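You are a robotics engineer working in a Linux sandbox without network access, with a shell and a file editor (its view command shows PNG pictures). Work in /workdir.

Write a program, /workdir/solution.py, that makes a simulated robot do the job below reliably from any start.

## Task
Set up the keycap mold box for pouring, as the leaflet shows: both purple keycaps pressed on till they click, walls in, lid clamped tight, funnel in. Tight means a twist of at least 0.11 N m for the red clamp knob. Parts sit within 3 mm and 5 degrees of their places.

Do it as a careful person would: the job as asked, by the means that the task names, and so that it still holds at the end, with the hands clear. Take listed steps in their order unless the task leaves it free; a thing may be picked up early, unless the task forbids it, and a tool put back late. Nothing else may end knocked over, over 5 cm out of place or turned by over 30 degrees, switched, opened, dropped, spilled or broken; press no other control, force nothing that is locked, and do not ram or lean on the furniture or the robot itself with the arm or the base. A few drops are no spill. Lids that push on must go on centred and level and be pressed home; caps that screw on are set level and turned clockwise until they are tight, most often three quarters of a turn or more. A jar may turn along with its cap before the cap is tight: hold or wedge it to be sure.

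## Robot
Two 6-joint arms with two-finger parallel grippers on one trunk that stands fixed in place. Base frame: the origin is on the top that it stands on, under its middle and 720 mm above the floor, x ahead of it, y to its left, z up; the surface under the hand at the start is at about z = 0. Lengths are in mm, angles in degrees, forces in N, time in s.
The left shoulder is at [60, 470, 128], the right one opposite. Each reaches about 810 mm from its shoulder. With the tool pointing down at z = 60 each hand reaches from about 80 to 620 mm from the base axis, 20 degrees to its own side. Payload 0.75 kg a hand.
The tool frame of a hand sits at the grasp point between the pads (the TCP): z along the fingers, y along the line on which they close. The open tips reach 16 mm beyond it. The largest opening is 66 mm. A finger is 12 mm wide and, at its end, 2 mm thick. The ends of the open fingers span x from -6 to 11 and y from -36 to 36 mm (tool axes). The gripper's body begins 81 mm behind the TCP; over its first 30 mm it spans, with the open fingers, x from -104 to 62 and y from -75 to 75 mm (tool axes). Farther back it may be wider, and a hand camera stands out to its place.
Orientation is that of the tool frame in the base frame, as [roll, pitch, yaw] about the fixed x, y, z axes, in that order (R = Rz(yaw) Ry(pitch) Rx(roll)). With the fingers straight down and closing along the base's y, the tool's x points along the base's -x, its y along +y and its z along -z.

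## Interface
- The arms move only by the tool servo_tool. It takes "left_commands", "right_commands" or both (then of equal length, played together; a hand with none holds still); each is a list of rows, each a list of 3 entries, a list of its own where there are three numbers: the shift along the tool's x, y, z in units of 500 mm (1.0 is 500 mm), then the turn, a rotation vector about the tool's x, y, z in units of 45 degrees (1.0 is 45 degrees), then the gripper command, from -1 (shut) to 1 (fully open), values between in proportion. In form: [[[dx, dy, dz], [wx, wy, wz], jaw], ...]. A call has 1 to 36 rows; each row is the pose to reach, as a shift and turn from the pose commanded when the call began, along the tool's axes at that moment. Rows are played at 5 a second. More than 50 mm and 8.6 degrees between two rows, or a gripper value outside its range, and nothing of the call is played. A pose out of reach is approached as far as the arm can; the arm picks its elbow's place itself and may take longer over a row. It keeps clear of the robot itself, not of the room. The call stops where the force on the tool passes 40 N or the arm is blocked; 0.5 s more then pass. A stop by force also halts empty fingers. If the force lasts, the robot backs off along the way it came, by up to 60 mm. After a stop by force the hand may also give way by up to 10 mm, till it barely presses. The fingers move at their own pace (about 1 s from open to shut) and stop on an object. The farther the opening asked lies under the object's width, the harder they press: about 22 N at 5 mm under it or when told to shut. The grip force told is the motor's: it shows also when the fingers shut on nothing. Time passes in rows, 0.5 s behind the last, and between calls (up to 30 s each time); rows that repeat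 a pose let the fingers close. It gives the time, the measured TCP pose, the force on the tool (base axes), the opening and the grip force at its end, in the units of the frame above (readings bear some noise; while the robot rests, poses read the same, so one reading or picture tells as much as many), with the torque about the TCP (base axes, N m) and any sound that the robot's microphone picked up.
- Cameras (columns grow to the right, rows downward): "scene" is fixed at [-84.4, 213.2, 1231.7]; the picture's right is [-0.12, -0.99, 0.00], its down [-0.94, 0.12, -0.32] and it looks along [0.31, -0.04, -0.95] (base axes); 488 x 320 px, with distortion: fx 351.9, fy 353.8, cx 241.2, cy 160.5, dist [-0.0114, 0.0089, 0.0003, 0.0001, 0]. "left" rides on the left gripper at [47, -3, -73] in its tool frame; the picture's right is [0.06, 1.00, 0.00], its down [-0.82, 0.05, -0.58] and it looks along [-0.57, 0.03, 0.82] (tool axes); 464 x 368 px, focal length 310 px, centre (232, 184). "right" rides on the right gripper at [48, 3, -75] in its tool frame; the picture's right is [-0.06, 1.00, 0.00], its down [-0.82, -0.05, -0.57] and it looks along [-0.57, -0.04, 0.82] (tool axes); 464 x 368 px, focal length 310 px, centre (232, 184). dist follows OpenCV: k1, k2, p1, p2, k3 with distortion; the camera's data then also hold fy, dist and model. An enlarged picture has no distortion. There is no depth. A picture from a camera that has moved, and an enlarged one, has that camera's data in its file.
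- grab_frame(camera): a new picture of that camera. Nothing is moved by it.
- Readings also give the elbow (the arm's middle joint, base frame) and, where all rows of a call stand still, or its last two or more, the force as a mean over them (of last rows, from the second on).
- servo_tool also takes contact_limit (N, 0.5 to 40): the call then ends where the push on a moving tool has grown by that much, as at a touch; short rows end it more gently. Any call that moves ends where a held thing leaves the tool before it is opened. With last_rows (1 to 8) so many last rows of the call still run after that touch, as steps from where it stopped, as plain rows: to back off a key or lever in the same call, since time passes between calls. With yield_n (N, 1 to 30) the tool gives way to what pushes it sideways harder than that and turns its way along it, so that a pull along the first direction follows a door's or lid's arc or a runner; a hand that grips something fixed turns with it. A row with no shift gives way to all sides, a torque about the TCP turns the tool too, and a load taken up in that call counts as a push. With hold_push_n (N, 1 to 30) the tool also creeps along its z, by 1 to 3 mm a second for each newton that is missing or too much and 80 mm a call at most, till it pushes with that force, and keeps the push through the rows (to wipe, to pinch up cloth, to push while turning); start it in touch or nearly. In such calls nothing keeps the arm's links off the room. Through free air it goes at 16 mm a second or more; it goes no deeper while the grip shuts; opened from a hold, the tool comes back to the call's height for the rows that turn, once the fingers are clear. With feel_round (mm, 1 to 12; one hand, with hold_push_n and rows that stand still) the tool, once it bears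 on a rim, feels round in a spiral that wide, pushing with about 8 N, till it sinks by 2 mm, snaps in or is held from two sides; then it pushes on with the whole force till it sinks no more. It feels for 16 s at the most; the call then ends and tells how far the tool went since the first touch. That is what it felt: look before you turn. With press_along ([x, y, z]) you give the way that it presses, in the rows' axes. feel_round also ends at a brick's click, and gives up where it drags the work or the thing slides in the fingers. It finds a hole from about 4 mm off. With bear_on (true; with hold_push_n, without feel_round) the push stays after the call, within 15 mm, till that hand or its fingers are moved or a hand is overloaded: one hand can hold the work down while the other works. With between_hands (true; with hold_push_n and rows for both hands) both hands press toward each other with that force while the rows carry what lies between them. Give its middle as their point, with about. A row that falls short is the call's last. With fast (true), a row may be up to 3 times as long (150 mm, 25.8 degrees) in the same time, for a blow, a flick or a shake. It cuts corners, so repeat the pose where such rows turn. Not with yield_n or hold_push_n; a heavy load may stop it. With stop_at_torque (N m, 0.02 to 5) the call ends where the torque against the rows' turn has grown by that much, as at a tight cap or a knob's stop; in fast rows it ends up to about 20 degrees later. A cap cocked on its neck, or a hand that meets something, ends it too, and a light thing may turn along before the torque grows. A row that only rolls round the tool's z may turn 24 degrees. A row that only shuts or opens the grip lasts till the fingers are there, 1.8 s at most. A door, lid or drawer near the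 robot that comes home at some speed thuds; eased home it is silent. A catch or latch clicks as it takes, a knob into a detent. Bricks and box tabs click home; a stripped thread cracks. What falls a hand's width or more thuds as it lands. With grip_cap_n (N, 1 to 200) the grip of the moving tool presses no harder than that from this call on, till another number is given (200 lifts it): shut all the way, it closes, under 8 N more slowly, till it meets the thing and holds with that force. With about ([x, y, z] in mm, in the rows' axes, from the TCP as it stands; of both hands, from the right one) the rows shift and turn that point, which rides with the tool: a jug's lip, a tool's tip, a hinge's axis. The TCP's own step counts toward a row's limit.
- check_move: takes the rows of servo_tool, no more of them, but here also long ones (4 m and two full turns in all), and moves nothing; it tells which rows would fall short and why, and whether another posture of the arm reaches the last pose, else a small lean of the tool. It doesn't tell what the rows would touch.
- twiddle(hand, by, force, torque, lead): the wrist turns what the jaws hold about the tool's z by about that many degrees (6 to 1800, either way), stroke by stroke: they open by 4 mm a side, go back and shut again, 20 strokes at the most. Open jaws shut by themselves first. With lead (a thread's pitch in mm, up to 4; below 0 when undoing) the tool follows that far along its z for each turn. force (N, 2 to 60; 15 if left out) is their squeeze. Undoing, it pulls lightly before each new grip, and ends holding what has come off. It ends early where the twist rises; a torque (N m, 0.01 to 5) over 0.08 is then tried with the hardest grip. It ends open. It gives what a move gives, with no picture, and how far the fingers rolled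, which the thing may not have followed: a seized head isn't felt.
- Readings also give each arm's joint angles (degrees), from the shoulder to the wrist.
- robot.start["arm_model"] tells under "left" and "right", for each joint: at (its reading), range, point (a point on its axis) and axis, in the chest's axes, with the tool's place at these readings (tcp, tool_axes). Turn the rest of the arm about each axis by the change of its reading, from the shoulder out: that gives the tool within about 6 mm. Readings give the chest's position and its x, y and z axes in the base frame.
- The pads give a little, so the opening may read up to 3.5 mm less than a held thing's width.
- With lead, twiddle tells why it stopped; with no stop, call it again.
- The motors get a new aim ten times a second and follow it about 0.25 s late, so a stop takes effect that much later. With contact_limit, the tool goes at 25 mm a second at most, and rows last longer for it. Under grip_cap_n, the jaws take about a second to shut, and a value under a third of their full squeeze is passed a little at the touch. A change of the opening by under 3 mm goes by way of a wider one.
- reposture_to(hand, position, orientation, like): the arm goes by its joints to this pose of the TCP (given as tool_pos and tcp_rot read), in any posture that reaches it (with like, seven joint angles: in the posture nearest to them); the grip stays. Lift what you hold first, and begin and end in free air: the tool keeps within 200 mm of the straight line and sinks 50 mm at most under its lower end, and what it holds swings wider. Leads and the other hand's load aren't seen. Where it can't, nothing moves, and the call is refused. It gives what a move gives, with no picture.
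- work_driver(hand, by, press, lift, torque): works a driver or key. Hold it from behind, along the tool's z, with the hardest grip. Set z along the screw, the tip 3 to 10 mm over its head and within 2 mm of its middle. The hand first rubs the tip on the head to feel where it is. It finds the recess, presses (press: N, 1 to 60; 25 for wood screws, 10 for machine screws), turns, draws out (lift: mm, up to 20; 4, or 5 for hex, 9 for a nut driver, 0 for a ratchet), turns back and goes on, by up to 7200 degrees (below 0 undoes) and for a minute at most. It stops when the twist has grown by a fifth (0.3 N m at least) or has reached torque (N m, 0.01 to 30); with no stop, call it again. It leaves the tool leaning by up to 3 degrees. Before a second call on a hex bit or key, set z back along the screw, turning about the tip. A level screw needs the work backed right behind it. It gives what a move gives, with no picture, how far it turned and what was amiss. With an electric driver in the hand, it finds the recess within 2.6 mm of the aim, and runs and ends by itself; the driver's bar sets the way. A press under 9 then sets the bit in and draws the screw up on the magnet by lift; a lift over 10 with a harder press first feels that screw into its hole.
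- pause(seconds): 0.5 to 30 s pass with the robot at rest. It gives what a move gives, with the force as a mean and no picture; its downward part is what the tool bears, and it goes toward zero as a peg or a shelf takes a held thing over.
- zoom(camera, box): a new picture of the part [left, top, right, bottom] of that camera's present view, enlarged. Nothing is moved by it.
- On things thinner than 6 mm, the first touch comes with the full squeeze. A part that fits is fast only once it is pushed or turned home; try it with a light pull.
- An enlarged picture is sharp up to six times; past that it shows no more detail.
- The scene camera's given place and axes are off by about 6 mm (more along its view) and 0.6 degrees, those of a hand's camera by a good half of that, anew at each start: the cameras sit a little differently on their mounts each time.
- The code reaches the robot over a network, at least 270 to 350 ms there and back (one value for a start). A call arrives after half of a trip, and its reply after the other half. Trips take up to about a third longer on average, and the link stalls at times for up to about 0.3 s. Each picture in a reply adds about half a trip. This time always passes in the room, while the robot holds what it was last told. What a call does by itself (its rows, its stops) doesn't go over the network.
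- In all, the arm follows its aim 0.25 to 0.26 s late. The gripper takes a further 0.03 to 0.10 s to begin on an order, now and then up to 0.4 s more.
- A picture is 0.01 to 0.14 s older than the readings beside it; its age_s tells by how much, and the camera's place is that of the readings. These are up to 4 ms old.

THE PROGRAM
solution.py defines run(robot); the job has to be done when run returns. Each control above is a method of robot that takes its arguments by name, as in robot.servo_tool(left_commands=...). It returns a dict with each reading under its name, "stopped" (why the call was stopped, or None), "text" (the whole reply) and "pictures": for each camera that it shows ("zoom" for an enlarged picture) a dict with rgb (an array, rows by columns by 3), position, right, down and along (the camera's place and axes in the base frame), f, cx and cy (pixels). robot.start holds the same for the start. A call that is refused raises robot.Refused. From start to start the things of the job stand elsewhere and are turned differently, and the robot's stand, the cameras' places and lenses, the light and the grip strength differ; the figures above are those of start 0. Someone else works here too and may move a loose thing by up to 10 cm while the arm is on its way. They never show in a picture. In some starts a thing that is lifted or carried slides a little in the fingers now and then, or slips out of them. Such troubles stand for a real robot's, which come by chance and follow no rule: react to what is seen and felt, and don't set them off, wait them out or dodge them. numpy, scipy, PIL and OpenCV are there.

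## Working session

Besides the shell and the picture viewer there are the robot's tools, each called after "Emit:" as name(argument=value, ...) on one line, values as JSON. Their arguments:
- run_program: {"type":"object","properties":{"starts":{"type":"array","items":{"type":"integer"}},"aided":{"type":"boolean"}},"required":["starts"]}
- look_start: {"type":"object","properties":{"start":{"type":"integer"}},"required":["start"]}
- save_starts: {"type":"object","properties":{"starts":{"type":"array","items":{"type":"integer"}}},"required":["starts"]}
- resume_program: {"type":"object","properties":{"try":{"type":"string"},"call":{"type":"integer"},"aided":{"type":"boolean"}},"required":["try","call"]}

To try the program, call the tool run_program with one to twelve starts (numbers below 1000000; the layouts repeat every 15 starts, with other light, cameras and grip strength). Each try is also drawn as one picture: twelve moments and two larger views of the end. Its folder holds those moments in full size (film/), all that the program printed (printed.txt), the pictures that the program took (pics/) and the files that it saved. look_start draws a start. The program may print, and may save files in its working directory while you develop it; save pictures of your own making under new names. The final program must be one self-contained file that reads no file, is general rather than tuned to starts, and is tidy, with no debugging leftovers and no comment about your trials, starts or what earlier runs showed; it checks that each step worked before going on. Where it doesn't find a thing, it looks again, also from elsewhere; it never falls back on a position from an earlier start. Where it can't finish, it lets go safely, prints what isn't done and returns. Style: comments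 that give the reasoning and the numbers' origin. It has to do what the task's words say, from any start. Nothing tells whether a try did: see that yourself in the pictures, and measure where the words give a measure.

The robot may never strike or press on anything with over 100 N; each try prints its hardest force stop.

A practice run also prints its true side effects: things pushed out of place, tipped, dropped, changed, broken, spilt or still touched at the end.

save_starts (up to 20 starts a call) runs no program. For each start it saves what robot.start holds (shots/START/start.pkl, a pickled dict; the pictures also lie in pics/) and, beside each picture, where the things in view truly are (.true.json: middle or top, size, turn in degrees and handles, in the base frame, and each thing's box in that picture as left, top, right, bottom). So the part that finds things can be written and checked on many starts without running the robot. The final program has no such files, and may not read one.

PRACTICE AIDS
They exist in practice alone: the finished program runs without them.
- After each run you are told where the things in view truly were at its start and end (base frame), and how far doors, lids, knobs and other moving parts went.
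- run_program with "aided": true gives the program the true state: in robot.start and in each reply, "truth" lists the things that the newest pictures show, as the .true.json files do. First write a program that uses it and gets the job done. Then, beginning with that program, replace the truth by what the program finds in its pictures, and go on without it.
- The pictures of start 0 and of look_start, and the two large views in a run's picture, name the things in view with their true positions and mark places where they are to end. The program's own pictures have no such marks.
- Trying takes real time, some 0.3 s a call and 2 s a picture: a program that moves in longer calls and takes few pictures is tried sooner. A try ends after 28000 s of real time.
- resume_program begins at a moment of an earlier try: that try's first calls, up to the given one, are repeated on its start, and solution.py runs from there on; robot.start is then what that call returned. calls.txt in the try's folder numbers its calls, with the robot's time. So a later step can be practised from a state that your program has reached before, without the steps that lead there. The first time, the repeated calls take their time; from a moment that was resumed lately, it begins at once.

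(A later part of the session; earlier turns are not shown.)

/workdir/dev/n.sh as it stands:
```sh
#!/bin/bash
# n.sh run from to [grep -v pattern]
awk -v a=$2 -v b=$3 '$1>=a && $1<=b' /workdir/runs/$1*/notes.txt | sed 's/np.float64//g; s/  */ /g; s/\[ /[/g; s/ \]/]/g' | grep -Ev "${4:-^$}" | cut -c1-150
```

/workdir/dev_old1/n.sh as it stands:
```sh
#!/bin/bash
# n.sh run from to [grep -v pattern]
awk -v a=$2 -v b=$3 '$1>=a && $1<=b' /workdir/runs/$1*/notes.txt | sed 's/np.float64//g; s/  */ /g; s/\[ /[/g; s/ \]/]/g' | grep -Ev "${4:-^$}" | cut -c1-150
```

Emit:
run_program(starts=[0,1,2,3,5,7,8,10,11,12,14,6], aided=true)

```text
start 0: the program ran to its end; ended at 758 s after 314 calls; force stops 0; side effects: none; picture: runs/017_start0/film.png
truly, at the start (base frame, mm): mold box base middle [189.0, 39.0, 40.0], turned 103.0 degrees; long mold wall middle [328.0, 364.0, 24.0], turned -90.0 degrees; short mold wall middle [328.0, 272.0, 24.0], turned -90.0 degrees; long mold wall middle [273.0, 364.0, 24.0], turned -90.0 degrees; short mold wall middle [273.0, 272.0, 24.0], turned -90.0 degrees; white mold lid middle [309.0, -69.0, 18.0], turned -90.0 degrees; yellow pouring funnel middle [233.0, -150.0, 28.0], turned -22.0 degrees; purple master keycap middle [399.0, 240.0, 8.0], turned -17.0 degrees; red clamp knob middle [357.0, 109.0, 14.0], turned -110.0 degrees; purple master keycap middle [348.0, 203.0, 15.0], turned -97.0 degrees; red clamp knob middle [150.0, 225.0, 11.0], turned 136.0 degrees; folded purple t-shirt middle [321.0, -331.0, 31.0], turned -89.0 degrees; folded purple t-shirt middle [314.0, -326.0, 10.0], turned -91.0 degrees; teal t-shirt middle [556.0, -339.0, 28.0]; mold box kit board middle [268.0, 134.0, 11.0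], turned -90.0 degrees; leaflet middle [534.0, 548.0, 133.0], turned -85.0 degrees
truly, at the end (base frame, mm): mold box base middle [188.0, 38.0, 40.0], turned 103.0 degrees; long mold wall middle [211.0, 44.0, 38.0], turned -76.0 degrees; short mold wall middle [199.0, -4.0, 38.0], turned 13.0 degrees; long mold wall middle [165.0, 32.0, 38.0], turned -77.0 degrees; short mold wall middle [179.0, 81.0, 38.0], turned -166.0 degrees; white mold lid middle [309.0, -69.0, 18.0], turned -90.0 degrees; yellow pouring funnel middle [233.0, -150.0, 28.0], turned -22.0 degrees; purple master keycap middle [192.0, 24.0, 33.0], turned -77.0 degrees; red clamp knob middle [356.0, 109.0, 14.0], turned -110.0 degrees; purple master keycap middle [185.0, 53.0, 33.0], turned -167.0 degrees; red clamp knob middle [150.0, 224.0, 11.0], turned 137.0 degrees; orange t-shirt middle [308.0, 619.0, 28.0]; folded purple t-shirt middle [321.0, -331.0, 31.0], turned -89.0 degrees; leaflet middle [534.0, 548.0, 133.0], turned -85.0 degrees; folded purple t-shirt middle [314.0, -326.0, 10.0], turned -91.0 degrees
! the lid isn't where it was; ! no grasp takes the lid to its place; ! the lid isn't where it was; ! no grasp takes the lid to its place; ! no grasp takes the lid to its place; ! no grasp takes the lid to its place; ! no grasp takes the lid to its place; ! no grasp takes the lid to its place; Stopped, as no grasp takes the lid to its place. Not done: lid, knob, knob, funnel

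start 1: the program ran to its end; ended at 1650 s after 693 calls; force stops 0; side effects: none; picture: runs/017_start1/film.png
truly, at the start (base frame, mm): mold box base middle [243.0, 150.0, 40.0], turned 82.0 degrees; long mold wall middle [332.0, 374.0, 24.0], turned -90.0 degrees; short mold wall middle [332.0, 282.0, 24.0], turned -90.0 degrees; long mold wall middle [277.0, 374.0, 24.0], turned -90.0 degrees; short mold wall middle [277.0, 282.0, 24.0], turned -90.0 degrees; white mold lid middle [312.0, -58.0, 18.0], turned -90.0 degrees; yellow pouring funnel middle [359.0, 99.0, 28.0], turned -73.0 degrees; purple master keycap middle [360.0, 344.0, 15.0], turned 130.0 degrees; red clamp knob middle [176.0, 26.0, 14.0], turned -153.0 degrees; purple master keycap middle [433.0, 190.0, 8.0], turned -163.0 degrees; red clamp knob middle [340.0, 217.0, 14.0], turned -128.0 degrees; folded purple t-shirt middle [321.0, -331.0, 31.0], turned -89.0 degrees; folded purple t-shirt middle [314.0, -326.0, 10.0], turned -91.0 degrees; teal t-shirt middle [556.0, -339.0, 28.0]; leaflet middle [523.0, 465.0, 133.0], turned -89.0 degrees; orange t-shirt middle [308.0, 619.0, 28.0]
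truly, at the end (base frame, mm): mold box base middle [223.0, 152.0, 40.0], turned 68.0 degrees; long mold wall middle [201.0, 161.0, 38.0], turned -112.0 degrees; white mold lid middle [223.0, 155.0, 71.0], turned -112.0 degrees; yellow pouring funnel middle [360.0, 96.0, 28.0], turned -73.0 degrees; red clamp knob middle [291.0, 46.0, 14.0], turned 116.0 degrees; red clamp knob middle [249.0, 216.0, 65.0], turned 27.0 degrees; orange t-shirt middle [308.0, 619.0, 28.0]; folded purple t-shirt middle [321.0, -331.0, 31.0], turned -89.0 degrees; leaflet middle [523.0, 465.0, 133.0], turned -89.0 degrees; folded purple t-shirt middle [314.0, -326.0, 10.0], turned -91.0 degrees
! no grasp takes the keycap to its place; ! the knob wasn't where it had been; ! the knob wasn't where it had been; ! the mold wasn't where it had been; ! the mold wasn't where it had been; ! the mold wasn't where it had been; ! the mold wasn't where it had been; ! the mold wasn't where it had been; ! the mold wasn't where it had been; ! the mold wasn't where it had been; ! the mold wasn't where it had been; Stopped, as the mold wasn't where it had been. Not done: knob, funnel

start 2: the program ran to its end; ended at 1625 s after 726 calls; force stops 0; side effects: none; picture: runs/017_start2/film.png
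truly, at the start (base frame, mm): mold box base middle [275.0, 140.0, 40.0], turned -90.0 degrees; long mold wall middle [335.0, 370.0, 24.0], turned -90.0 degrees; short mold wall middle [335.0, 278.0, 24.0], turned -90.0 degrees; long mold wall middle [280.0, 370.0, 24.0], turned -90.0 degrees; short mold wall middle [280.0, 278.0, 24.0], turned -90.0 degrees; white mold lid middle [315.0, -63.0, 18.0], turned -90.0 degrees; yellow pouring funnel middle [116.0, 79.0, 14.0], turned -75.0 degrees; red clamp knob middle [233.0, 256.0, 14.0], turned -43.0 degrees; purple master keycap middle [467.0, 204.0, 8.0], turned -54.0 degrees; red clamp knob middle [400.0, 177.0, 7.0], turned -163.0 degrees; folded purple t-shirt middle [321.0, -331.0, 31.0], turned -89.0 degrees; folded purple t-shirt middle [314.0, -326.0, 10.0], turned -91.0 degrees; teal t-shirt middle [556.0, -339.0, 28.0]; leaflet middle [525.0, 540.0, 133.0], turned -90.0 degrees; orange t-shirt middle [308.0, 619.0, 28.0]; mold box kit board middle [275.0, 140.0, 11.0], turned -90.0 degrees
truly, at the end (base frame, mm): mold box base middle [277.0, 138.0, 40.0], turned -90.0 degrees; short mold wall middle [277.0, 94.0, 38.0], turned 0.0 degrees; long mold wall middle [253.0, 138.0, 38.0], turned -90.0 degrees; white mold lid middle [276.0, 140.0, 69.0], turned -90.0 degrees; yellow pouring funnel middle [116.0, 79.0, 14.0], turned -75.0 degrees; red clamp knob middle [277.0, 206.0, 65.0], turned 158.0 degrees; red clamp knob middle [234.0, 271.0, 14.0], turned -163.0 degrees; orange t-shirt middle [308.0, 619.0, 28.0]; leaflet middle [525.0, 540.0, 133.0], turned -90.0 degrees; folded purple t-shirt middle [321.0, -331.0, 31.0], turned -89.0 degrees; folded purple t-shirt middle [314.0, -326.0, 10.0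], turned -91.0 degrees
! the keycap isn't where it was; ! the knob isn't where it was; ! the mold wasn't where it had been; ! the mold wasn't where it had been; ! the mold wasn't where it had been; ! the mold wasn't where it had been; ! the mold wasn't where it had been; ! the mold wasn't where it had been; ! the mold wasn't where it had been; ! the mold wasn't where it had been; Stopped, as the mold wasn't where it had been. Not done: knob, funnel

start 3: the program ran to its end; ended at 1448 s after 719 calls; force stops 0; side effects: none; picture: runs/017_start3/film.png
truly, at the start (base frame, mm): mold box base middle [201.0, -51.0, 38.0], turned 0.0 degrees; long mold wall middle [360.0, 233.0, 24.0], turned -90.0 degrees; short mold wall middle [360.0, 141.0, 24.0], turned -90.0 degrees; long mold wall middle [305.0, 233.0, 24.0], turned -90.0 degrees; short mold wall middle [305.0, 141.0, 24.0], turned -90.0 degrees; white mold lid middle [338.0, -200.0, 18.0], turned -90.0 degrees; yellow pouring funnel middle [148.0, -154.0, 14.0], turned -151.0 degrees; purple master keycap middle [267.0, 339.0, 8.0], turned -65.0 degrees; red clamp knob middle [397.0, -256.0, 14.0], turned 112.0 degrees; purple master keycap middle [159.0, 247.0, 8.0], turned -22.0 degrees; red clamp knob middle [96.0, 25.0, 7.0], turned -104.0 degrees; mold box kit board middle [299.0, 3.0, 11.0], turned -90.0 degrees; folded purple t-shirt middle [320.0, -431.0, 31.0], turned -89.0 degrees; folded purple t-shirt middle [314.0, -426.0, 10.0], turned -91.0 degrees; teal t-shirt middle [556.0, -439.0, 28.0]; leaflet middle [528.0, 409.0, 133.0], turned -91.0 degrees
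truly, at the end (base frame, mm): mold box base middle [203.0, -56.0, 38.0], turned -2.0 degrees; long mold wall middle [204.0, -33.0, 36.0], turned 178.0 degrees; short mold wall middle [247.0, -58.0, 37.0], turned -92.0 degrees; long mold wall middle [203.0, -80.0, 36.0], turned 178.0 degrees; short mold wall middle [160.0, -55.0, 35.0], turned -92.0 degrees; white mold lid middle [204.0, -57.0, 56.0], turned 178.0 degrees; yellow pouring funnel middle [203.0, -57.0, 68.0], turned -136.0 degrees; purple master keycap middle [219.0, -57.0, 32.0], turned -91.0 degrees; red clamp knob middle [271.0, -58.0, 68.0], turned -108.0 degrees; purple master keycap middle [189.0, -56.0, 31.0], turned -92.0 degrees; red clamp knob middle [135.0, -54.0, 65.0], turned -6.0 degrees; orange t-shirt middle [308.0, 518.0, 28.0]; folded purple t-shirt middle [320.0, -431.0, 31.0], turned -89.0 degrees; folded purple t-shirt middle [314.0, -426.0, 10.0], turned -91.0 degrees
The mold box is ready for pouring.

start 5: the program ran to its end; ended at 942 s after 349 calls; force stops 3, the hardest at 47 N; side effects: mb master1 on the floor; picture: runs/017_start5/film.png
truly, at the start (base frame, mm): mold box base middle [142.0, 171.0, 37.0], turned -98.0 degrees; long mold wall middle [335.0, 370.0, 24.0], turned -90.0 degrees; short mold wall middle [335.0, 278.0, 24.0], turned -90.0 degrees; long mold wall middle [280.0, 370.0, 24.0], turned -90.0 degrees; short mold wall middle [280.0, 278.0, 24.0], turned -90.0 degrees; white mold lid middle [315.0, -62.0, 18.0], turned -90.0 degrees; yellow pouring funnel middle [263.0, 152.0, 28.0], turned -152.0 degrees; purple master keycap middle [178.0, 450.0, 11.0], turned 83.0 degrees; red clamp knob middle [248.0, 262.0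, 14.0], turned -68.0 degrees; purple master keycap middle [183.0, 504.0, 8.0], turned 135.0 degrees; red clamp knob middle [396.0, 162.0, 9.0], turned 47.0 degrees; folded purple t-shirt middle [321.0, -331.0, 31.0], turned -89.0 degrees; folded purple t-shirt middle [314.0, -326.0, 10.0], turned -91.0 degrees; teal t-shirt middle [556.0, -339.0, 28.0]; mold box kit board middle [275.0, 140.0, 11.0], turned -90.0 degrees; leaflet middle [540.0, 496.0, 133.0], turned -87.0 degrees
truly, at the end (base frame, mm): mold box base middle [143.0, 168.0, 37.0], turned -98.0 degrees; long mold wall middle [335.0, 369.0, 24.0], turned -90.0 degrees; short mold wall middle [335.0, 277.0, 24.0], turned -90.0 degrees; long mold wall middle [280.0, 369.0, 24.0], turned -90.0 degrees; short mold wall middle [280.0, 277.0, 24.0], turned -90.0 degrees; white mold lid middle [315.0, -63.0, 18.0], turned -90.0 degrees; yellow pouring funnel middle [263.0, 151.0, 28.0], turned -152.0 degrees; purple master keycap middle [146.0, 183.0, 30.0], turned -8.0 degrees; red clamp knob middle [248.0, 261.0, 14.0], turned -68.0 degrees; red clamp knob middle [396.0, 162.0, 9.0], turned 48.0 degrees; orange t-shirt middle [307.0, 618.0, 28.0]; folded purple t-shirt middle [321.0, -331.0, 31.0], turned -89.0 degrees; leaflet middle [540.0, 496.0, 133.0], turned -87.0 degrees; folded purple t-shirt middle [314.0, -326.0, 10.0], turned -91.0 degrees
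! no grasp takes the keycap to its place; ! no grasp takes the keycap to its place; ! no grasp takes the keycap to its place; ! the keycap isn't where it was; ! the left arm was stopped on its way (stopped in row 3 (left hand): the force on the tool p; ! the left arm was stopped on its way (stopped in row 3 (left hand): the force on the tool p; ! the left arm was stopped on its way (stopped in row 3 (left hand): the force on the tool p; ! the left arm was stopped on its way (stopped in row 5 (left hand): the held thing left the; ! the keycap isn't where it was; ! no keycap is to be seen; ! no keycap is to be seen; ! the keycap isn't where it was; Stopped, as the keycap isn't where it was. Not done: keycap, long wall, long wall, short wall, short wall, lid, knob, knob, funnel

start 7: the program ran to its end; ended at 1511 s after 658 calls; force stops 0; side effects: none; picture: runs/017_start7/film.png
truly, at the start (base frame, mm): mold box base middle [224.0, 78.0, 39.0], turned 14.0 degrees; long mold wall middle [329.0, 345.0, 24.0], turned -87.0 degrees; short mold wall middle [333.0, 253.0, 24.0], turned -87.0 degrees; long mold wall middle [274.0, 343.0, 24.0], turned -87.0 degrees; short mold wall middle [278.0, 251.0, 24.0], turned -87.0 degrees; white mold lid middle [328.0, -88.0, 18.0], turned -87.0 degrees; yellow pouring funnel middle [209.0, -113.0, 21.0], turned -179.0 degrees; purple master keycap middle [275.0, 412.0, 15.0], turned 20.0 degrees; red clamp knob middle [235.0, 216.0, 14.0], turned -177.0 degrees; purple master keycap middle [301.0, 457.0, 8.0], turned -30.0 degrees; red clamp knob middle [363.0, 54.0, 14.0], turned -26.0 degrees; mold box kit board middle [279.0, 113.0, 11.0], turned -87.0 degrees; leaflet middle [553.0,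 437.0, 133.0], turned -84.0 degrees; orange t-shirt middle [308.0, 618.0, 28.0]; folded purple t-shirt middle [320.0, -331.0, 31.0], turned -89.0 degrees; folded purple t-shirt middle [314.0, -326.0, 10.0], turned -91.0 degrees
truly, at the end (base frame, mm): mold box base middle [223.0, 78.0, 39.0], turned 14.0 degrees; long mold wall middle [229.0, 55.0, 37.0], turned -166.0 degrees; long mold wall middle [217.0, 101.0, 37.0], turned -166.0 degrees; white mold lid middle [222.0, 79.0, 57.0], turned 14.0 degrees; yellow pouring funnel middle [209.0, -113.0, 21.0], turned -179.0 degrees; red clamp knob middle [287.0, 101.0, 74.0], turned 176.0 degrees; red clamp knob middle [266.0, 109.0, 73.0], turned -125.0 degrees; orange t-shirt middle [308.0, 618.0, 28.0]; folded purple t-shirt middle [320.0, -331.0, 31.0], turned -89.0 degrees; folded purple t-shirt middle [314.0, -326.0, 10.0], turned -91.0 degrees
! the mold wasn't where it had been; ! the mold wasn't where it had been; ! the mold wasn't where it had been; ! the mold wasn't where it had been; ! the knob doesn't get into its place; ! the knob isn't where it was; ! the knob doesn't get into its place; ! the knob isn't where it was; ! the knob isn't where it was; ! the knob isn't where it was; ! the knob isn't where it was; Stopped, as the knob isn't where it was. Not done: knob, knob, funnel

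start 8: the program ran to its end; ended at 260 s after 71 calls; force stops 0; side effects: none; picture: runs/017_start8/film.png
truly, at the start (base frame, mm): mold box base middle [160.0, 141.0, 38.0], turned 170.0 degrees; long mold wall middle [335.0, 370.0, 24.0], turned -90.0 degrees; short mold wall middle [335.0, 278.0, 24.0], turned -90.0 degrees; long mold wall middle [280.0, 370.0, 24.0], turned -90.0 degrees; short mold wall middle [280.0, 278.0, 24.0], turned -90.0 degrees; white mold lid middle [315.0, -62.0, 18.0], turned -90.0 degrees; yellow pouring funnel middle [378.0, 145.0, 28.0], turned 22.0 degrees; purple master keycap middle [232.0, 264.0, 15.0], turned -76.0 degrees; red clamp knob middle [169.0, -24.0, 14.0], turned 85.0 degrees; red clamp knob middle [206.0, -183.0, 7.0], turned -28.0 degrees; folded purple t-shirt middle [321.0, -331.0, 31.0], turned -89.0 degrees; folded purple t-shirt middle [314.0, -326.0, 10.0], turned -91.0 degrees; teal t-shirt middle [556.0, -339.0, 28.0]; leaflet middle [528.0, 534.0, 133.0], turned -91.0 degrees; mold box kit board middle [275.0, 140.0, 11.0], turned -90.0 degrees; orange t-shirt middle [308.0, 619.0, 28.0]
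truly, at the end (base frame, mm): mold box base middle [160.0, 141.0, 38.0], turned 170.0 degrees; long mold wall middle [335.0, 370.0, 24.0], turned -90.0 degrees; short mold wall middle [335.0, 278.0, 24.0], turned -90.0 degrees; long mold wall middle [280.0, 370.0, 24.0], turned -90.0 degrees; short mold wall middle [280.0, 278.0, 24.0], turned -90.0 degrees; white mold lid middle [315.0, -62.0, 18.0], turned -90.0 degrees; yellow pouring funnel middle [378.0, 145.0, 28.0], turned 22.0 degrees; purple master keycap middle [232.0, 264.0, 15.0], turned -76.0 degrees; red clamp knob middle [169.0, -24.0, 14.0], turned 85.0 degrees; red clamp knob middle [206.0, -183.0, 7.0], turned -28.0 degrees; orange t-shirt middle [308.0, 619.0, 28.0]; folded purple t-shirt middle [321.0, -331.0, 31.0], turned -89.0 degrees; leaflet middle [528.0, 534.0, 133.0], turned -91.0 degrees; folded purple t-shirt middle [314.0, -326.0, 10.0], turned -91.0 degrees
! the right arm's pictures don't agree; ! the right arm's pictures don't agree; ! the right arm's pictures don't agree; Stopped, as the right arm's pictures don't agree. Not done: keycap, keycap, long wall, long wall, short wall, short wall, lid, knob, knob, funnel

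start 10: the program ran to its end; ended at 1939 s after 966 calls; force stops 0; side effects: none; picture: runs/017_start10/film.png
truly, at the start (base frame, mm): mold box base middle [159.0, 1.0, 38.0], turned -5.0 degrees; long mold wall middle [335.0, 370.0, 24.0], turned -90.0 degrees; short mold wall middle [335.0, 278.0, 24.0], turned -90.0 degrees; long mold wall middle [280.0, 370.0, 24.0], turned -90.0 degrees; short mold wall middle [280.0, 278.0, 24.0], turned -90.0 degrees; white mold lid middle [315.0, -63.0, 18.0], turned -90.0 degrees; yellow pouring funnel middle [382.0, 160.0, 28.0], turned -169.0 degrees; purple master keycap middle [180.0, 174.0, 15.0], turned 155.0 degrees; red clamp knob middle [127.0, -127.0, 7.0], turned -75.0 degrees; purple master keycap middle [67.0, 277.0, 8.0], turned 180.0 degrees; red clamp knob middle [242.0, -179.0, 7.0], turned 166.0 degrees; leaflet middle [559.0, 438.0, 133.0], turned -84.0 degrees; mold box kit board middle [275.0, 140.0, 11.0], turned -90.0 degrees; folded purple t-shirt middle [320.0, -331.0, 31.0], turned -89.0 degrees; folded purple t-shirt middle [314.0, -326.0, 10.0], turned -91.0 degrees; orange t-shirt middle [308.0, 618.0, 28.0]
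truly, at the end (base frame, mm): mold box base middle [133.0, -11.0, 37.0], turned -10.0 degrees; white mold lid middle [132.0, -11.0, 55.0], turned -10.0 degrees; yellow pouring funnel middle [130.0, -11.0, 67.0], turned -148.0 degrees; red clamp knob middle [65.0, 1.0, 61.0], turned -49.0 degrees; purple master keycap middle [149.0, -14.0, 30.0], turned -101.0 degrees; red clamp knob middle [199.0, -23.0, 68.0], turned 138.0 degrees; orange t-shirt middle [308.0, 618.0, 28.0]; folded purple t-shirt middle [320.0, -331.0, 31.0], turned -89.0 degrees; folded purple t-shirt middle [314.0, -326.0, 10.0], turned -91.0 degrees
! the lid isn't where it was; ! the knob doesn't get into its place; ! the fingers didn't close on the knob as they should; ! the knob wasn't where it had been; The mold box is ready for pouring.

start 11: the program ran to its end; ended at 693 s after 315 calls; force stops 0; side effects: mb lid is still touched; picture: runs/017_start11/film.png
truly, at the start (base frame, mm): mold box base middle [139.0, 234.0, 37.0], turned -104.0 degrees; long mold wall middle [353.0, 236.0, 24.0], turned -91.0 degrees; short mold wall middle [351.0, 144.0, 24.0], turned -91.0 degrees; long mold wall middle [298.0, 237.0, 24.0], turned -91.0 degrees; short mold wall middle [296.0, 145.0, 24.0], turned -91.0 degrees; white mold lid middle [326.0, -196.0, 18.0], turned -91.0 degrees; yellow pouring funnel middle [154.0, -190.0, 21.0], turned -96.0 degrees; purple master keycap middle [341.0, 344.0, 8.0], turned 152.0 degrees; red clamp knob middle [222.0, 93.0, 14.0], turned 141.0 degrees; purple master keycap middle [219.0, -10.0, 15.0], turned 4.0 degrees; red clamp knob middle [358.0, 64.0, 14.0], turned 99.0 degrees; folded purple t-shirt middle [321.0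, -431.0, 31.0], turned -89.0 degrees; folded purple t-shirt middle [314.0, -426.0, 10.0], turned -91.0 degrees; teal t-shirt middle [556.0, -439.0, 28.0]; leaflet middle [525.0, 440.0, 133.0], turned -90.0 degrees; orange t-shirt middle [308.0, 519.0, 28.0]
truly, at the end (base frame, mm): mold box base middle [139.0, 233.0, 37.0], turned -104.0 degrees; long mold wall middle [162.0, 227.0, 35.0], turned -104.0 degrees; short mold wall middle [128.0, 190.0, 33.0], turned -14.0 degrees; long mold wall middle [115.0, 238.0, 34.0], turned -104.0 degrees; short mold wall middle [149.0, 275.0, 36.0], turned -14.0 degrees; white mold lid middle [330.0, -189.0, 116.0], turned -90.0 degrees; yellow pouring funnel middle [154.0, -190.0, 21.0], turned -96.0 degrees; purple master keycap middle [142.0, 247.0, 30.0], turned 166.0 degrees; red clamp knob middle [222.0, 93.0, 14.0], turned 141.0 degrees; purple master keycap middle [135.0, 218.0, 29.0], turned -14.0 degrees; red clamp knob middle [358.0, 64.0, 14.0], turned 99.0 degrees; mold box kit board middle [289.0, 7.0, 11.0], turned -91.0 degrees; folded purple t-shirt middle [321.0, -431.0, 31.0], turned -89.0 degrees; folded purple t-shirt middle [314.0, -426.0, 10.0], turned -91.0 degrees; orange t-shirt middle [308.0, 519.0, 28.0]; teal t-shirt middle [556.0, -439.0, 28.0]
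! the lid can't be set down as it is held; ! the lid can't be set down as it is held; ! the lid can't be set down as it is held; ! the lid can't be set down as it is held; ! the lid can't be set down as it is held; ! the lid can't be set down as it is held; ! the lid can't be set down as it is held; ! the lid can't be set down as it is held; Stopped, as the lid can't be set down as it is held. Not done: lid, knob, knob, funnel
! the lid can't be set down as it is held; ! the lid can't be set down as it is held; ! the lid can't be set down as it is held; The arms are not drawn back, as the lid can't be set down as it is held.

start 12: the program ran to its end; ended at 718 s after 142 calls; force stops 0; side effects: none; picture: runs/017_start12/film.png
truly, at the start (base frame, mm): mold box base middle [194.0, 27.0, 39.0], turned -15.0 degrees; long mold wall middle [343.0, 273.0, 24.0], turned -92.0 degrees; short mold wall middle [339.0, 181.0, 24.0], turned -92.0 degrees; long mold wall middle [288.0, 275.0, 24.0], turned -92.0 degrees; short mold wall middle [284.0, 183.0, 24.0], turned -92.0 degrees; white mold lid middle [305.0, -159.0, 18.0], turned -92.0 degrees; yellow pouring funnel middle [127.0, -108.0, 14.0], turned 28.0 degrees; purple master keycap middle [355.0, 127.0, 15.0], turned 65.0 degrees; red clamp knob middle [379.0, 49.0, 14.0], turned 11.0 degrees; purple master keycap middle [310.0, -30.0, 15.0], turned 45.0 degrees; red clamp knob middle [214.0, -78.0, 14.0], turned -101.0 degrees; mold box kit board middle [273.0, 45.0, 11.0], turned -92.0 degrees; leaflet middle [541.0, 407.0, 133.0], turned -88.0 degrees; orange t-shirt middle [308.0, 518.0, 28.0]; folded purple t-shirt middle [320.0, -431.0, 31.0], turned -89.0 degrees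; folded purple t-shirt middle [314.0, -426.0, 10.0], turned -91.0 degrees
truly, at the end (base frame, mm): mold box base middle [194.0, 27.0, 39.0], turned -15.0 degrees; long mold wall middle [343.0, 273.0, 24.0], turned -92.0 degrees; short mold wall middle [339.0, 181.0, 24.0], turned -92.0 degrees; long mold wall middle [288.0, 275.0, 24.0], turned -92.0 degrees; short mold wall middle [284.0, 183.0, 24.0], turned -92.0 degrees; white mold lid middle [305.0, -159.0, 18.0], turned -92.0 degrees; yellow pouring funnel middle [127.0, -108.0, 14.0], turned 28.0 degrees; purple master keycap middle [355.0, 127.0, 15.0], turned 65.0 degrees; red clamp knob middle [379.0, 49.0, 14.0], turned 11.0 degrees; purple master keycap middle [310.0, -30.0, 15.0], turned 45.0 degrees; red clamp knob middle [214.0, -78.0, 14.0], turned -101.0 degrees; orange t-shirt middle [308.0, 518.0, 28.0]; folded purple t-shirt middle [320.0, -431.0, 31.0], turned -89.0 degrees; folded purple t-shirt middle [314.0, -426.0, 10.0], turned -91.0 degrees
! no grasp takes the keycap to its place; ! no grasp takes the keycap to its place; ! no grasp takes the keycap to its place; ! no grasp takes the keycap to its place; ! no grasp takes the keycap to its place; ! no grasp takes the keycap to its place; ! no grasp takes the keycap to its place; ! no grasp takes the keycap to its place; Stopped, as no grasp takes the keycap to its place. Not done: keycap, keycap, long wall, long wall, short wall, short wall, lid, knob, knob, funnel

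start 14: the program ran to its end; ended at 250 s after 80 calls; force stops 0; side effects: none; picture: runs/017_start14/film.png
truly, at the start (base frame, mm): mold box base middle [230.0, 199.0, 40.0], turned -90.0 degrees; long mold wall middle [289.0, 429.0, 24.0], turned -90.0 degrees; short mold wall middle [290.0, 337.0, 24.0], turned -90.0 degrees; long mold wall middle [234.0, 429.0, 24.0], turned -90.0 degrees; short mold wall middle [235.0, 337.0, 24.0], turned -90.0 degrees; white mold lid middle [271.0, -4.0, 18.0], turned -90.0 degrees; yellow pouring funnel middle [131.0, 210.0, 28.0], turned 74.0 degrees; purple master keycap middle [417.0, 223.0, 8.0], turned 178.0 degrees; red clamp knob middle [67.0, 104.0, 7.0], turned -48.0 degrees; purple master keycap middle [201.0, 504.0, 12.0], turned 19.0 degrees; red clamp knob middle [340.0, -25.0, 14.0], turned -13.0 degrees; teal t-shirt middle [506.0, -289.0, 28.0]; folded purple t-shirt middle [271.0, -281.0, 31.0], turned -89.0 degrees; folded purple t-shirt middle [264.0, -276.0, 10.0], turned -91.0 degrees; leaflet middle [477.0, 592.0, 133.0], turned -88.0 degrees; mold box kit board middle [230.0, 199.0, 11.0], turned -90.0 degrees
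truly, at the end (base frame, mm): mold box base middle [230.0, 199.0, 40.0], turned -90.0 degrees; long mold wall middle [289.0, 429.0, 24.0], turned -90.0 degrees; short mold wall middle [290.0, 337.0, 24.0], turned -90.0 degrees; long mold wall middle [234.0, 429.0, 24.0], turned -90.0 degrees; short mold wall middle [235.0, 337.0, 24.0], turned -90.0 degrees; white mold lid middle [271.0, -4.0, 18.0], turned -90.0 degrees; yellow pouring funnel middle [131.0, 210.0, 28.0], turned 74.0 degrees; purple master keycap middle [417.0, 223.0, 8.0], turned 178.0 degrees; red clamp knob middle [67.0, 104.0, 7.0], turned -48.0 degrees; purple master keycap middle [201.0, 504.0, 12.0], turned 19.0 degrees; orange t-shirt middle [258.0, 669.0, 28.0]; leaflet middle [477.0, 592.0, 133.0], turned -88.0 degrees; folded purple t-shirt middle [271.0, -281.0, 31.0], turned -89.0 degrees
! the right arm's pictures don't agree; ! the right arm's pictures don't agree; ! the right arm's pictures don't agree; Stopped, as the right arm's pictures don't agree. Not done: keycap, keycap, long wall, long wall, short wall, short wall, lid, knob, knob, funnel

start 6: the program ran to its end; ended at 206 s after 65 calls; force stops 0; side effects: none; picture: runs/017_start6/film.png
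truly, at the start (base frame, mm): mold box base middle [107.0, 215.0, 38.0], turned 80.0 degrees; long mold wall middle [288.0, 437.0, 24.0], turned -90.0 degrees; short mold wall middle [289.0, 345.0, 24.0], turned -90.0 degrees; long mold wall middle [233.0, 437.0, 24.0], turned -90.0 degrees; short mold wall middle [234.0, 345.0, 24.0], turned -90.0 degrees; white mold lid middle [269.0, 4.0, 18.0], turned -90.0 degrees; yellow pouring funnel middle [139.0, -122.0, 21.0], turned 113.0 degrees; purple master keycap middle [403.0, 145.0, 8.0], turned 174.0 degrees; red clamp knob middle [309.0, 168.0, 14.0], turned 52.0 degrees; purple master keycap middle [320.0, 467.0, 15.0], turned 103.0 degrees; red clamp knob middle [79.0, 40.0, 7.0], turned 134.0 degrees; teal t-shirt middle [506.0, -289.0, 28.0]; folded purple t-shirt middle [271.0, -281.0, 31.0], turned -89.0 degrees; leaflet middle [475.0, 590.0, 133.0], turned -90.0 degrees; folded purple t-shirt middle [264.0, -276.0, 10.0], turned -91.0 degrees; orange t-shirt middle [258.0, 669.0, 28.0]
truly, at the end (base frame, mm): mold box base middle [107.0, 215.0, 38.0], turned 80.0 degrees; long mold wall middle [288.0, 437.0, 24.0], turned -90.0 degrees; short mold wall middle [289.0, 345.0, 24.0], turned -90.0 degrees; long mold wall middle [233.0, 437.0, 24.0], turned -90.0 degrees; short mold wall middle [234.0, 345.0, 24.0], turned -90.0 degrees; white mold lid middle [269.0, 4.0, 18.0], turned -90.0 degrees; yellow pouring funnel middle [139.0, -122.0, 21.0], turned 113.0 degrees; purple master keycap middle [403.0, 145.0, 8.0], turned 174.0 degrees; red clamp knob middle [309.0, 168.0, 14.0], turned 52.0 degrees; purple master keycap middle [320.0, 467.0, 15.0], turned 103.0 degrees; red clamp knob middle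 [79.0, 40.0, 7.0], turned 134.0 degrees; orange t-shirt middle [258.0, 669.0, 28.0]; leaflet middle [475.0, 590.0, 133.0], turned -90.0 degrees; folded purple t-shirt middle [271.0, -281.0, 31.0], turned -89.0 degrees
! the right arm's pictures don't agree; ! the right arm's pictures don't agree; ! the right arm's pictures don't agree; Stopped, as the right arm's pictures don't agree. Not done: keycap, keycap, long wall, long wall, short wall, short wall, lid, knob, knob, funnel
```

```bash
cd /workdir; for k in 8 14 6; do echo "== $k"; dev/n.sh 017_start$k 0 200 | head -32; done; for k in 0 1 2 3 5 7 10 11 12; do echo $k; grep -h "calibrated\|mount" runs/017_start$k/notes.txt | sed 's/  */ /g'| cut -c1-170; done
```

```text
== 8
1 mount left 1.0 [4.84 -4.61 3.75 0.18 -0.22 -0.45]
2 mount right 1.0 [2.76 0.66 -1.09 0.26 -0.17 -0.]
11 survey [0.9, 0.62, 0.64] [('keycap', (0.59), 2), ('long wall', (0.49), 10), ('long wall', (0.53), 16), ('short wall', (0.51), 3), ('lid', 0.69, 14)
11 v000 scene
13 view 0.73 232 [-59.62 -30.91 -1. 0.36 8.17 29.86]
15 view 0.87 627 [-33.67 -63. -11.37 -3.21 0.95 -1.99]
17 view 0.0 0 [0. 0. 0. 0. 0. 0.]
19 view 0.29 212 [65.12 128.46 -2.68 -0.71 0.75 37.62]
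21 view 0.48 90 [37.4 25.45 -9.55 4.82 3.78 0.07]
23 view 0.99 518 [-3.87 -12.13 -8.73 -4.95 1.4 -3.94]
23 calibrated right 215 False 16 3 6.66 [-2.65 -3.07 9.88 -1.38 13.76 -1.79] [223.92 -138.41 34.05] 16.68
23 TROUBLE the right arm's pictures don't agree
24 mount left 1.0 [4.83 -4.45 3.72 0.26 -0.2 -0.42]
25 mount right 1.0 [2.72 0.62 -1.08 0.26 -0.14 -0.03]
34 survey [0.9, 0.65, 0.65] [('keycap', (0.59), 2), ('long wall', (0.5), 11), ('long wall', (0.54), 16), ('short wall', (0.52), 3), ('lid', 0.68, 12),
34 v001 scene
36 view 0.61 329 [-51.19 -13.89 -2.91 1.7 7.9 30.95]
38 view 0.6 529 [16.62 -44.54 -46.73 -2.94 9.46 -1.43]
40 view 1.0 90 [-25.78 -34.94 1.67 -0.71 9.21 5.33]
42 view 0.56 488 [36.62 -18.76 9.24 -12.03 -0.2 -5.87]
44 view 0.49 450 [25.1 -5.14 19.81 -8.1 6.59 1.59]
46 view 0.71 318 [20.61 31.27 24.65 -4.03 -5.46 -1.9]
46 calibrated right 215 False 18 5 11.86 [-1.95 -3.73 3.07 2.17 4.39 -16.7] [325.47 -19.92 24.21] 26.63
46 TROUBLE the right arm's pictures don't agree
47 mount left 1.0 [4.83 -4.47 3.71 0.26 -0.2 -0.42]
48 mount right 0.98 [2.85 0.46 -1.1 0.17 -0.22 -0.06]
57 survey [0.87, 0.66, 0.65] [('keycap', (0.6), 2), ('long wall', (0.49), 10), ('long wall', (0.54), 7), ('short wall', (0.53), 3), ('lid', 0.67, 14),
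57 v002 scene
59 view 0.72 219 [-58.63 -30.14 -0.72 0.23 9.24 29.52]
61 view 0.61 529 [13.94 -45.92 -41.93 -3.72 6.99 -3.32]
63 view 0.39 451 [138.03 -12.05 3.92 -0.17 -0.14 0.32]
65 view 0.51 304 [20.3 115.73 -13.11 -6.39 5.15 5.28]
== 14
1 mount left 1.0 [-0.59 2.51 2.25 -0.26 -0.21 -0.51]
2 mount right 1.0 [-3.54 0.4 1.05 -0. 0.11 0.17]
14 survey [0.85, 0.61, 0.74] [('keycap', (0.45), 10), ('keycap', (0.66), 2), ('keycap', (0.31), 116), ('long wall', (0.48), 13), ('long wall', (0.54),
14 v000 scene
16 view 0.13 742 [129.56 -3.22 -12.32 9.14 -9.74 -32.18]
18 view 0.3 697 [128.8 -121.26 6.28 0.04 0.19 6.84]
20 view 0.35 563 [134.16 -57.82 2.49 0.41 2.34 52.68]
22 view 0.29 758 [116.67 50.4 15.41 6.91 19.11 47.38]
24 view 0.29 731 [135.77 125.27 16.4 10.04 14.6 64.33]
26 view 0.56 686 [-150.53 146.72 -9.19 4.54 -0.15 45.08]
26 calibrated right 215 False 12 1 0.35 [-0. -0.44 -0.27 -0.71 -0.11 -1.27] [328.88 166.83 15.2] 6.48
26 TROUBLE the right arm's pictures don't agree
27 mount left 1.0 [-0.62 2.48 2.25 -0.24 -0.19 -0.54]
28 mount right 0.95 [-3.51 0.31 1.05 -0.05 0.1 0.15]
40 survey [0.84, 0.61, 0.74] [('keycap', (0.46), 11), ('keycap', (0.67), 2), ('long wall', (0.48), 14), ('long wall', (0.55), 11), ('short wall', (0.6
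40 v001 scene
42 view 0.27 758 [124.72 97.86 5.54 3.78 -0.84 58.01]
44 view 0.32 697 [136.81 -123.86 -1.48 4.02 7.5 9.8]
46 view 0.31 640 [58.4 5.26 13.96 1.47 -2.54 58.81]
48 view 0.29 697 [96.87 29.77 7.84 3.53 -1.15 61.08]
50 view 0.28 756 [124.93 122.2 12. 10.76 10.7 65.56]
52 view 0.3 758 [-86.49 126.59 0.41 5.99 7.49 50.21]
52 calibrated right 215 False 12 0 inf [0. 0. 0. 0. 0. 0.] [482.49 14.3 13.63] 5.17
52 TROUBLE the right arm's pictures don't agree
53 mount left 1.0 [-0.62 2.49 2.25 -0.24 -0.19 -0.54]
54 mount right 0.96 [-3.48 0.46 1.05 0.03 0.09 0.18]
66 survey [0.84, 0.6, 0.74] [('keycap', (0.45), 11), ('keycap', (0.67), 2), ('long wall', (0.49), 14), ('long wall', (0.54), 11), ('short wall', (0.65
66 v002 scene
68 view 0.22 758 [129.44 15.66 0.25 -2.86 2.99 -10.27]
70 view 0.3 666 [104.85 38.23 6.48 0.57 -0.24 64.94]
72 view 0.29 696 [131.02 19.07 1.66 0.63 0.06 64.06]
74 view 0.12 758 [131.01 132.11 -5.21 3.55 -1.81 -2.31]
== 6
1 mount left 1.0 [-3.54 0.7 2.35 -0.23 -0.08 -0.33]
2 mount right 1.0 [-2.47 1.02 -1.93 0.42 -0.17 0.37]
9 survey [0.88, 0.67, 0.9] [('keycap', (0.6), 3), ('keycap', (0.58), 1), ('long wall', (0.46), 8), ('long wall', (0.44), 9), ('short wall', (0.65), 5)
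9 v000 scene
11 view 0.7 429 [-5.21 2.81 8.8 2.9 -7.2 -0.35]
13 view 0.99 511 [-3.3 18.84 -0.91 -0.26 7.22 0.68]
15 view 1.0 637 [22.85 -1.27 -13.78 -0.45 1.45 -4.97]
17 view 0.82 711 [8.75 18.68 15.38 0.68 1.03 -1.06]
19 view 0.99 629 [1.74 2.53 3.12 3.74 0.09 -0.94]
21 view 0.99 488 [-1.24 2.28 1.21 -0.23 0.69 0.14]
21 calibrated right 215 False 33 6 6.59 [0.05 -0.18 0.3 0.95 -0.35 4.91] [270.21 3.5 15.28] 1.27
21 TROUBLE the right arm's pictures don't agree
22 mount left 1.0 [-3.52 0.73 2.41 -0.17 -0.1 -0.35]
23 mount right 0.99 [-2.46 0.93 -1.9 0.38 -0.17 0.34]
30 survey [0.88, 0.67, 0.9] [('keycap', (0.6), 3), ('keycap', (0.57), 2), ('long wall', (0.48), 8), ('long wall', (0.46), 9), ('short wall', (0.67), 5
30 v001 scene
32 view 0.69 416 [-5.66 1.9 10.39 2.62 -3.6 -0.36]
34 view 0.72 555 [-3.09 7.73 -2.1 -0.13 4.19 0.52]
36 view 0.69 638 [-4.46 3.42 7.56 -0.43 2.09 -1.34]
38 view 0.9 734 [1.93 31.67 1.33 0.84 2.72 0.64]
40 view 0.78 611 [3.31 -1.6 2.99 4.92 0.14 -0.32]
42 view 0.75 499 [2.07 7.11 0.15 -4.28 -0.69 -1.24]
42 calibrated right 215 False 33 6 7.5 [0.37 -0.26 0.89 0.1 0.93 6.19] [263.96 -12.23 15.35] 1.0
42 TROUBLE the right arm's pictures don't agree
43 mount left 1.0 [-3.52 0.74 2.42 -0.17 -0.1 -0.35]
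44 mount right 1.0 [-2.54 0.94 -1.92 0.39 -0.11 0.33]
51 survey [0.88, 0.67, 0.9] [('keycap', (0.6), 3), ('keycap', (0.58), 1), ('long wall', (0.49), 8), ('long wall', (0.44), 9), ('short wall', (0.66), 5
51 v002 scene
53 view 0.69 416 [-5.95 1.28 11.7 2.73 -0.41 -0.33]
55 view 0.99 510 [-2.24 20.57 -3.52 -0.08 0.87 0.5]
57 view 0.62 537 [8.65 -4.81 -3.9 -0.1 -3.57 -2.88]
59 view 0.84 692 [5.46 38.27 11.98 1.54 14.82 2.17]
0
1 mount left 0.99 [ 4.87 2.04 -8.17 -0.22 -0.43 -0.19]
2 mount right 1.0 [ 2.45 3.77 -5.03 0.43 -0.33 0. ]
24 calibrated right 215 True 33 6 1.55 [-0. 0.09 0.11 1.36 1.26 -2.04] [186.42 37.35 7.69] 0.16
38 calibrated left 215 True 39 6 0.89 [-0.01 -0.1 0.23 0.65 0.08 -0.8 ] [185.48 37.15 8.3 ] 0.63
1
1 mount left 1.0 [-0.54 1.89 -0.74 -0.2 0.11 -0.27]
2 mount right 1.0 [-1.54 -1.66 0.72 -0.08 -0.28 0.37]
23 calibrated right 215 False 34 6 0.58 [ 0. -0.11 0.25 0.02 -1.07 2.71] [314. -58.41 15. ] 0.3
37 calibrated left 215 True 51 6 1.13 [ 0. -0.11 0.59 -0.67 0.07 2.32] [240.76 151.17 6.42] 0.44
445 STOP stopped in row 15 (left hand): the torque grew by the amount asked; the commanded pose is now the measured one
501 STOP stopped in row 17 (left hand): the torque grew by the amount asked; the commanded pose is now the measured one
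528 STOP stopped in row 3 (left hand): the torque grew by the amount asked; the commanded pose is now the measured one
2
1 mount left 0.99 [ 0.64 -2.74 1.4 -0.48 0.02 -0.08]
2 mount right 0.97 [ 3.89 -0.39 -3.49 0.59 -0.17 0.3 ]
26 calibrated right 215 False 37 6 1.21 [-0.01 -0.56 0.11 -3.67 -2.45 -0.1 ] [316.43 -53.39 15.25] 0.91
39 calibrated left 215 True 50 6 1.08 [ 0.01 -0.01 -0.14 0.51 -1.06 2.41] [279.41 138.59 7.31] 0.21
468 STOP stopped in row 14 (left hand): the torque grew by the amount asked; the commanded pose is now the measured one
512 STOP stopped in row 16 (left hand): the torque grew by the amount asked; the commanded pose is now the measured one
3
1 mount left 0.99 [ 1.43 -2.93 -1.73 -0.06 -0.07 -0.17]
2 mount right 1.0 [ 2.41 0.45 -5.19 0.02 0.3 0.03]
26 calibrated right 215 True 44 6 1.08 [ 0. -0.48 0.1 0.5 1.12 -1.84] [199.45 -51.76 7.17] 1.95
40 calibrated left 215 True 28 6 1.12 [ 0. -0.41 0.41 -2.83 0.99 -3.81] [204.41 -46.92 7.76] 1.71
528 STOP stopped in row 3 (right hand): the torque grew by the amount asked; the commanded pose is now the measured one
658 STOP stopped in row 3 (right hand): the torque grew by the amount asked; the commanded pose is now the measured one
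5
1 mount left 1.0 [ 0.3 -0.01 2.74 0.06 0.25 -0.43]
2 mount right 0.98 [-1.32 -1.88 -3.04 -0.01 0.01 0.39]
26 calibrated right 215 False 35 6 1.04 [-0.01 -0.37 0.66 -0.49 -1.59 2.93] [316.09 -60.71 15.06] 0.26
40 calibrated left 215 True 46 6 1.19 [-0. -0.59 -0.11 -2.64 -0.96 0.95] [154.61 173.93 6.62] 6.32
7
1 mount left 0.99 [ 2.52 -0.73 -4.98 0.28 0.03 -0.14]
2 mount right 1.0 [-8.95 0.89 7.42 0.13 0.44 -0.19]
26 calibrated right 290 False 38 6 1.92 [ 0.03 -0.13 -0.1 -0.8 -3.49 0.48] [339.08 -84.23 15.63] 0.41
39 calibrated left 215 True 40 6 1.0 [ 0. -0.39 0.03 3.09 0.69 1.26] [215.3 72.13 7.62] 1.1
10
1 mount left 0.98 [-0.92 -2.07 2.48 -0.26 0.19 -0.13]
2 mount right 1.0 [-3.22 -1. 3.43 0.1 -0.32 -0.3 ]
26 calibrated right 215 True 32 6 0.97 [-0. -0.15 -0.08 2.7 -0.37 -0.51] [169.77 -2.82 6.9 ] 3.27
40 calibrated left 215 True 34 6 1.22 [ 0. -0.19 0.32 0.53 -1.62 -1.77] [163.91 -1.53 6.62] 3.36
760 STOP stopped in row 4 (left hand): the torque grew by the amount asked; the commanded pose is now the measured one
909 STOP stopped in row 17 (right hand): the torque grew by the amount asked; the commanded pose is now the measured one
11
1 mount left 0.99 [ 1.36 -2.44 -1.24 -0.35 0.13 -0.25]
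2 mount right 1.0 [-1.79 3.7 -2.12 0.19 0.12 0.27]
27 calibrated right 215 False 42 6 0.92 [-0.02 -0.78 0.8 -1.26 -0.53 -1.54] [ 322.96 -193.69 14.8 ] 0.06
42 calibrated left 215 True 35 6 1.37 [ 0.02 -0.54 0.07 -0.6 0.12 -0.98] [140.48 234.07 6.86] 2.5
12
1 mount left 1.0 [ 4.06 0.58 -4.26 -0.4 -0.02 -0.28]
2 mount right 1.0 [ 1.98 2.31 -5.92 -0.06 -0.01 0.41]
26 calibrated right 215 True 32 6 1.26 [ 0.01 -0.28 -0.01 -1.31 0.49 4.83] [189.51 29.1 7.42] 1.32
40 calibrated left 215 True 40 6 1.14 [ 0.01 -0.69 0.39 1.19 0.22 -2.68] [189.99 23.88 7.75] 1.88
```

```bash
cd /workdir; python3 - <<'E'
import cv2,numpy as np
ims=[cv2.imread(f'runs/017_start{k}/v000.jpg') for k in (8,14,6,0)]
ims=[cv2.resize(i,(760,int(760*i.shape[0]/i.shape[1])),interpolation=cv2.INTER_AREA) for i in ims]
h=max(i.shape[0] for i in ims); ims=[np.pad(i,((0,h-i.shape[0]),(0,0),(0,0))) for i in ims]
cv2.imwrite('pics/sheet.png',np.vstack([np.hstack(ims[:2]),np.hstack(ims[2:])]))
E
ls runs/017_start6/pics | head -30
```

```text
000_left.json
000_left.png
000_right.json
000_right.png
000_scene.json
000_scene.png
001_left.json
001_left.png
002_right.json
002_right.png
006_scene.json
006_scene.png
007_zoom.json
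007_zoom.png
008_zoom.json
008_zoom.png
009_zoom.json
009_zoom.png
010_zoom.json
010_zoom.png
013_right.json
013_right.png
016_zoom.json
016_zoom.png
019_zoom.json
019_zoom.png
022_zoom.json
022_zoom.png
024_zoom.json
024_zoom.png
```

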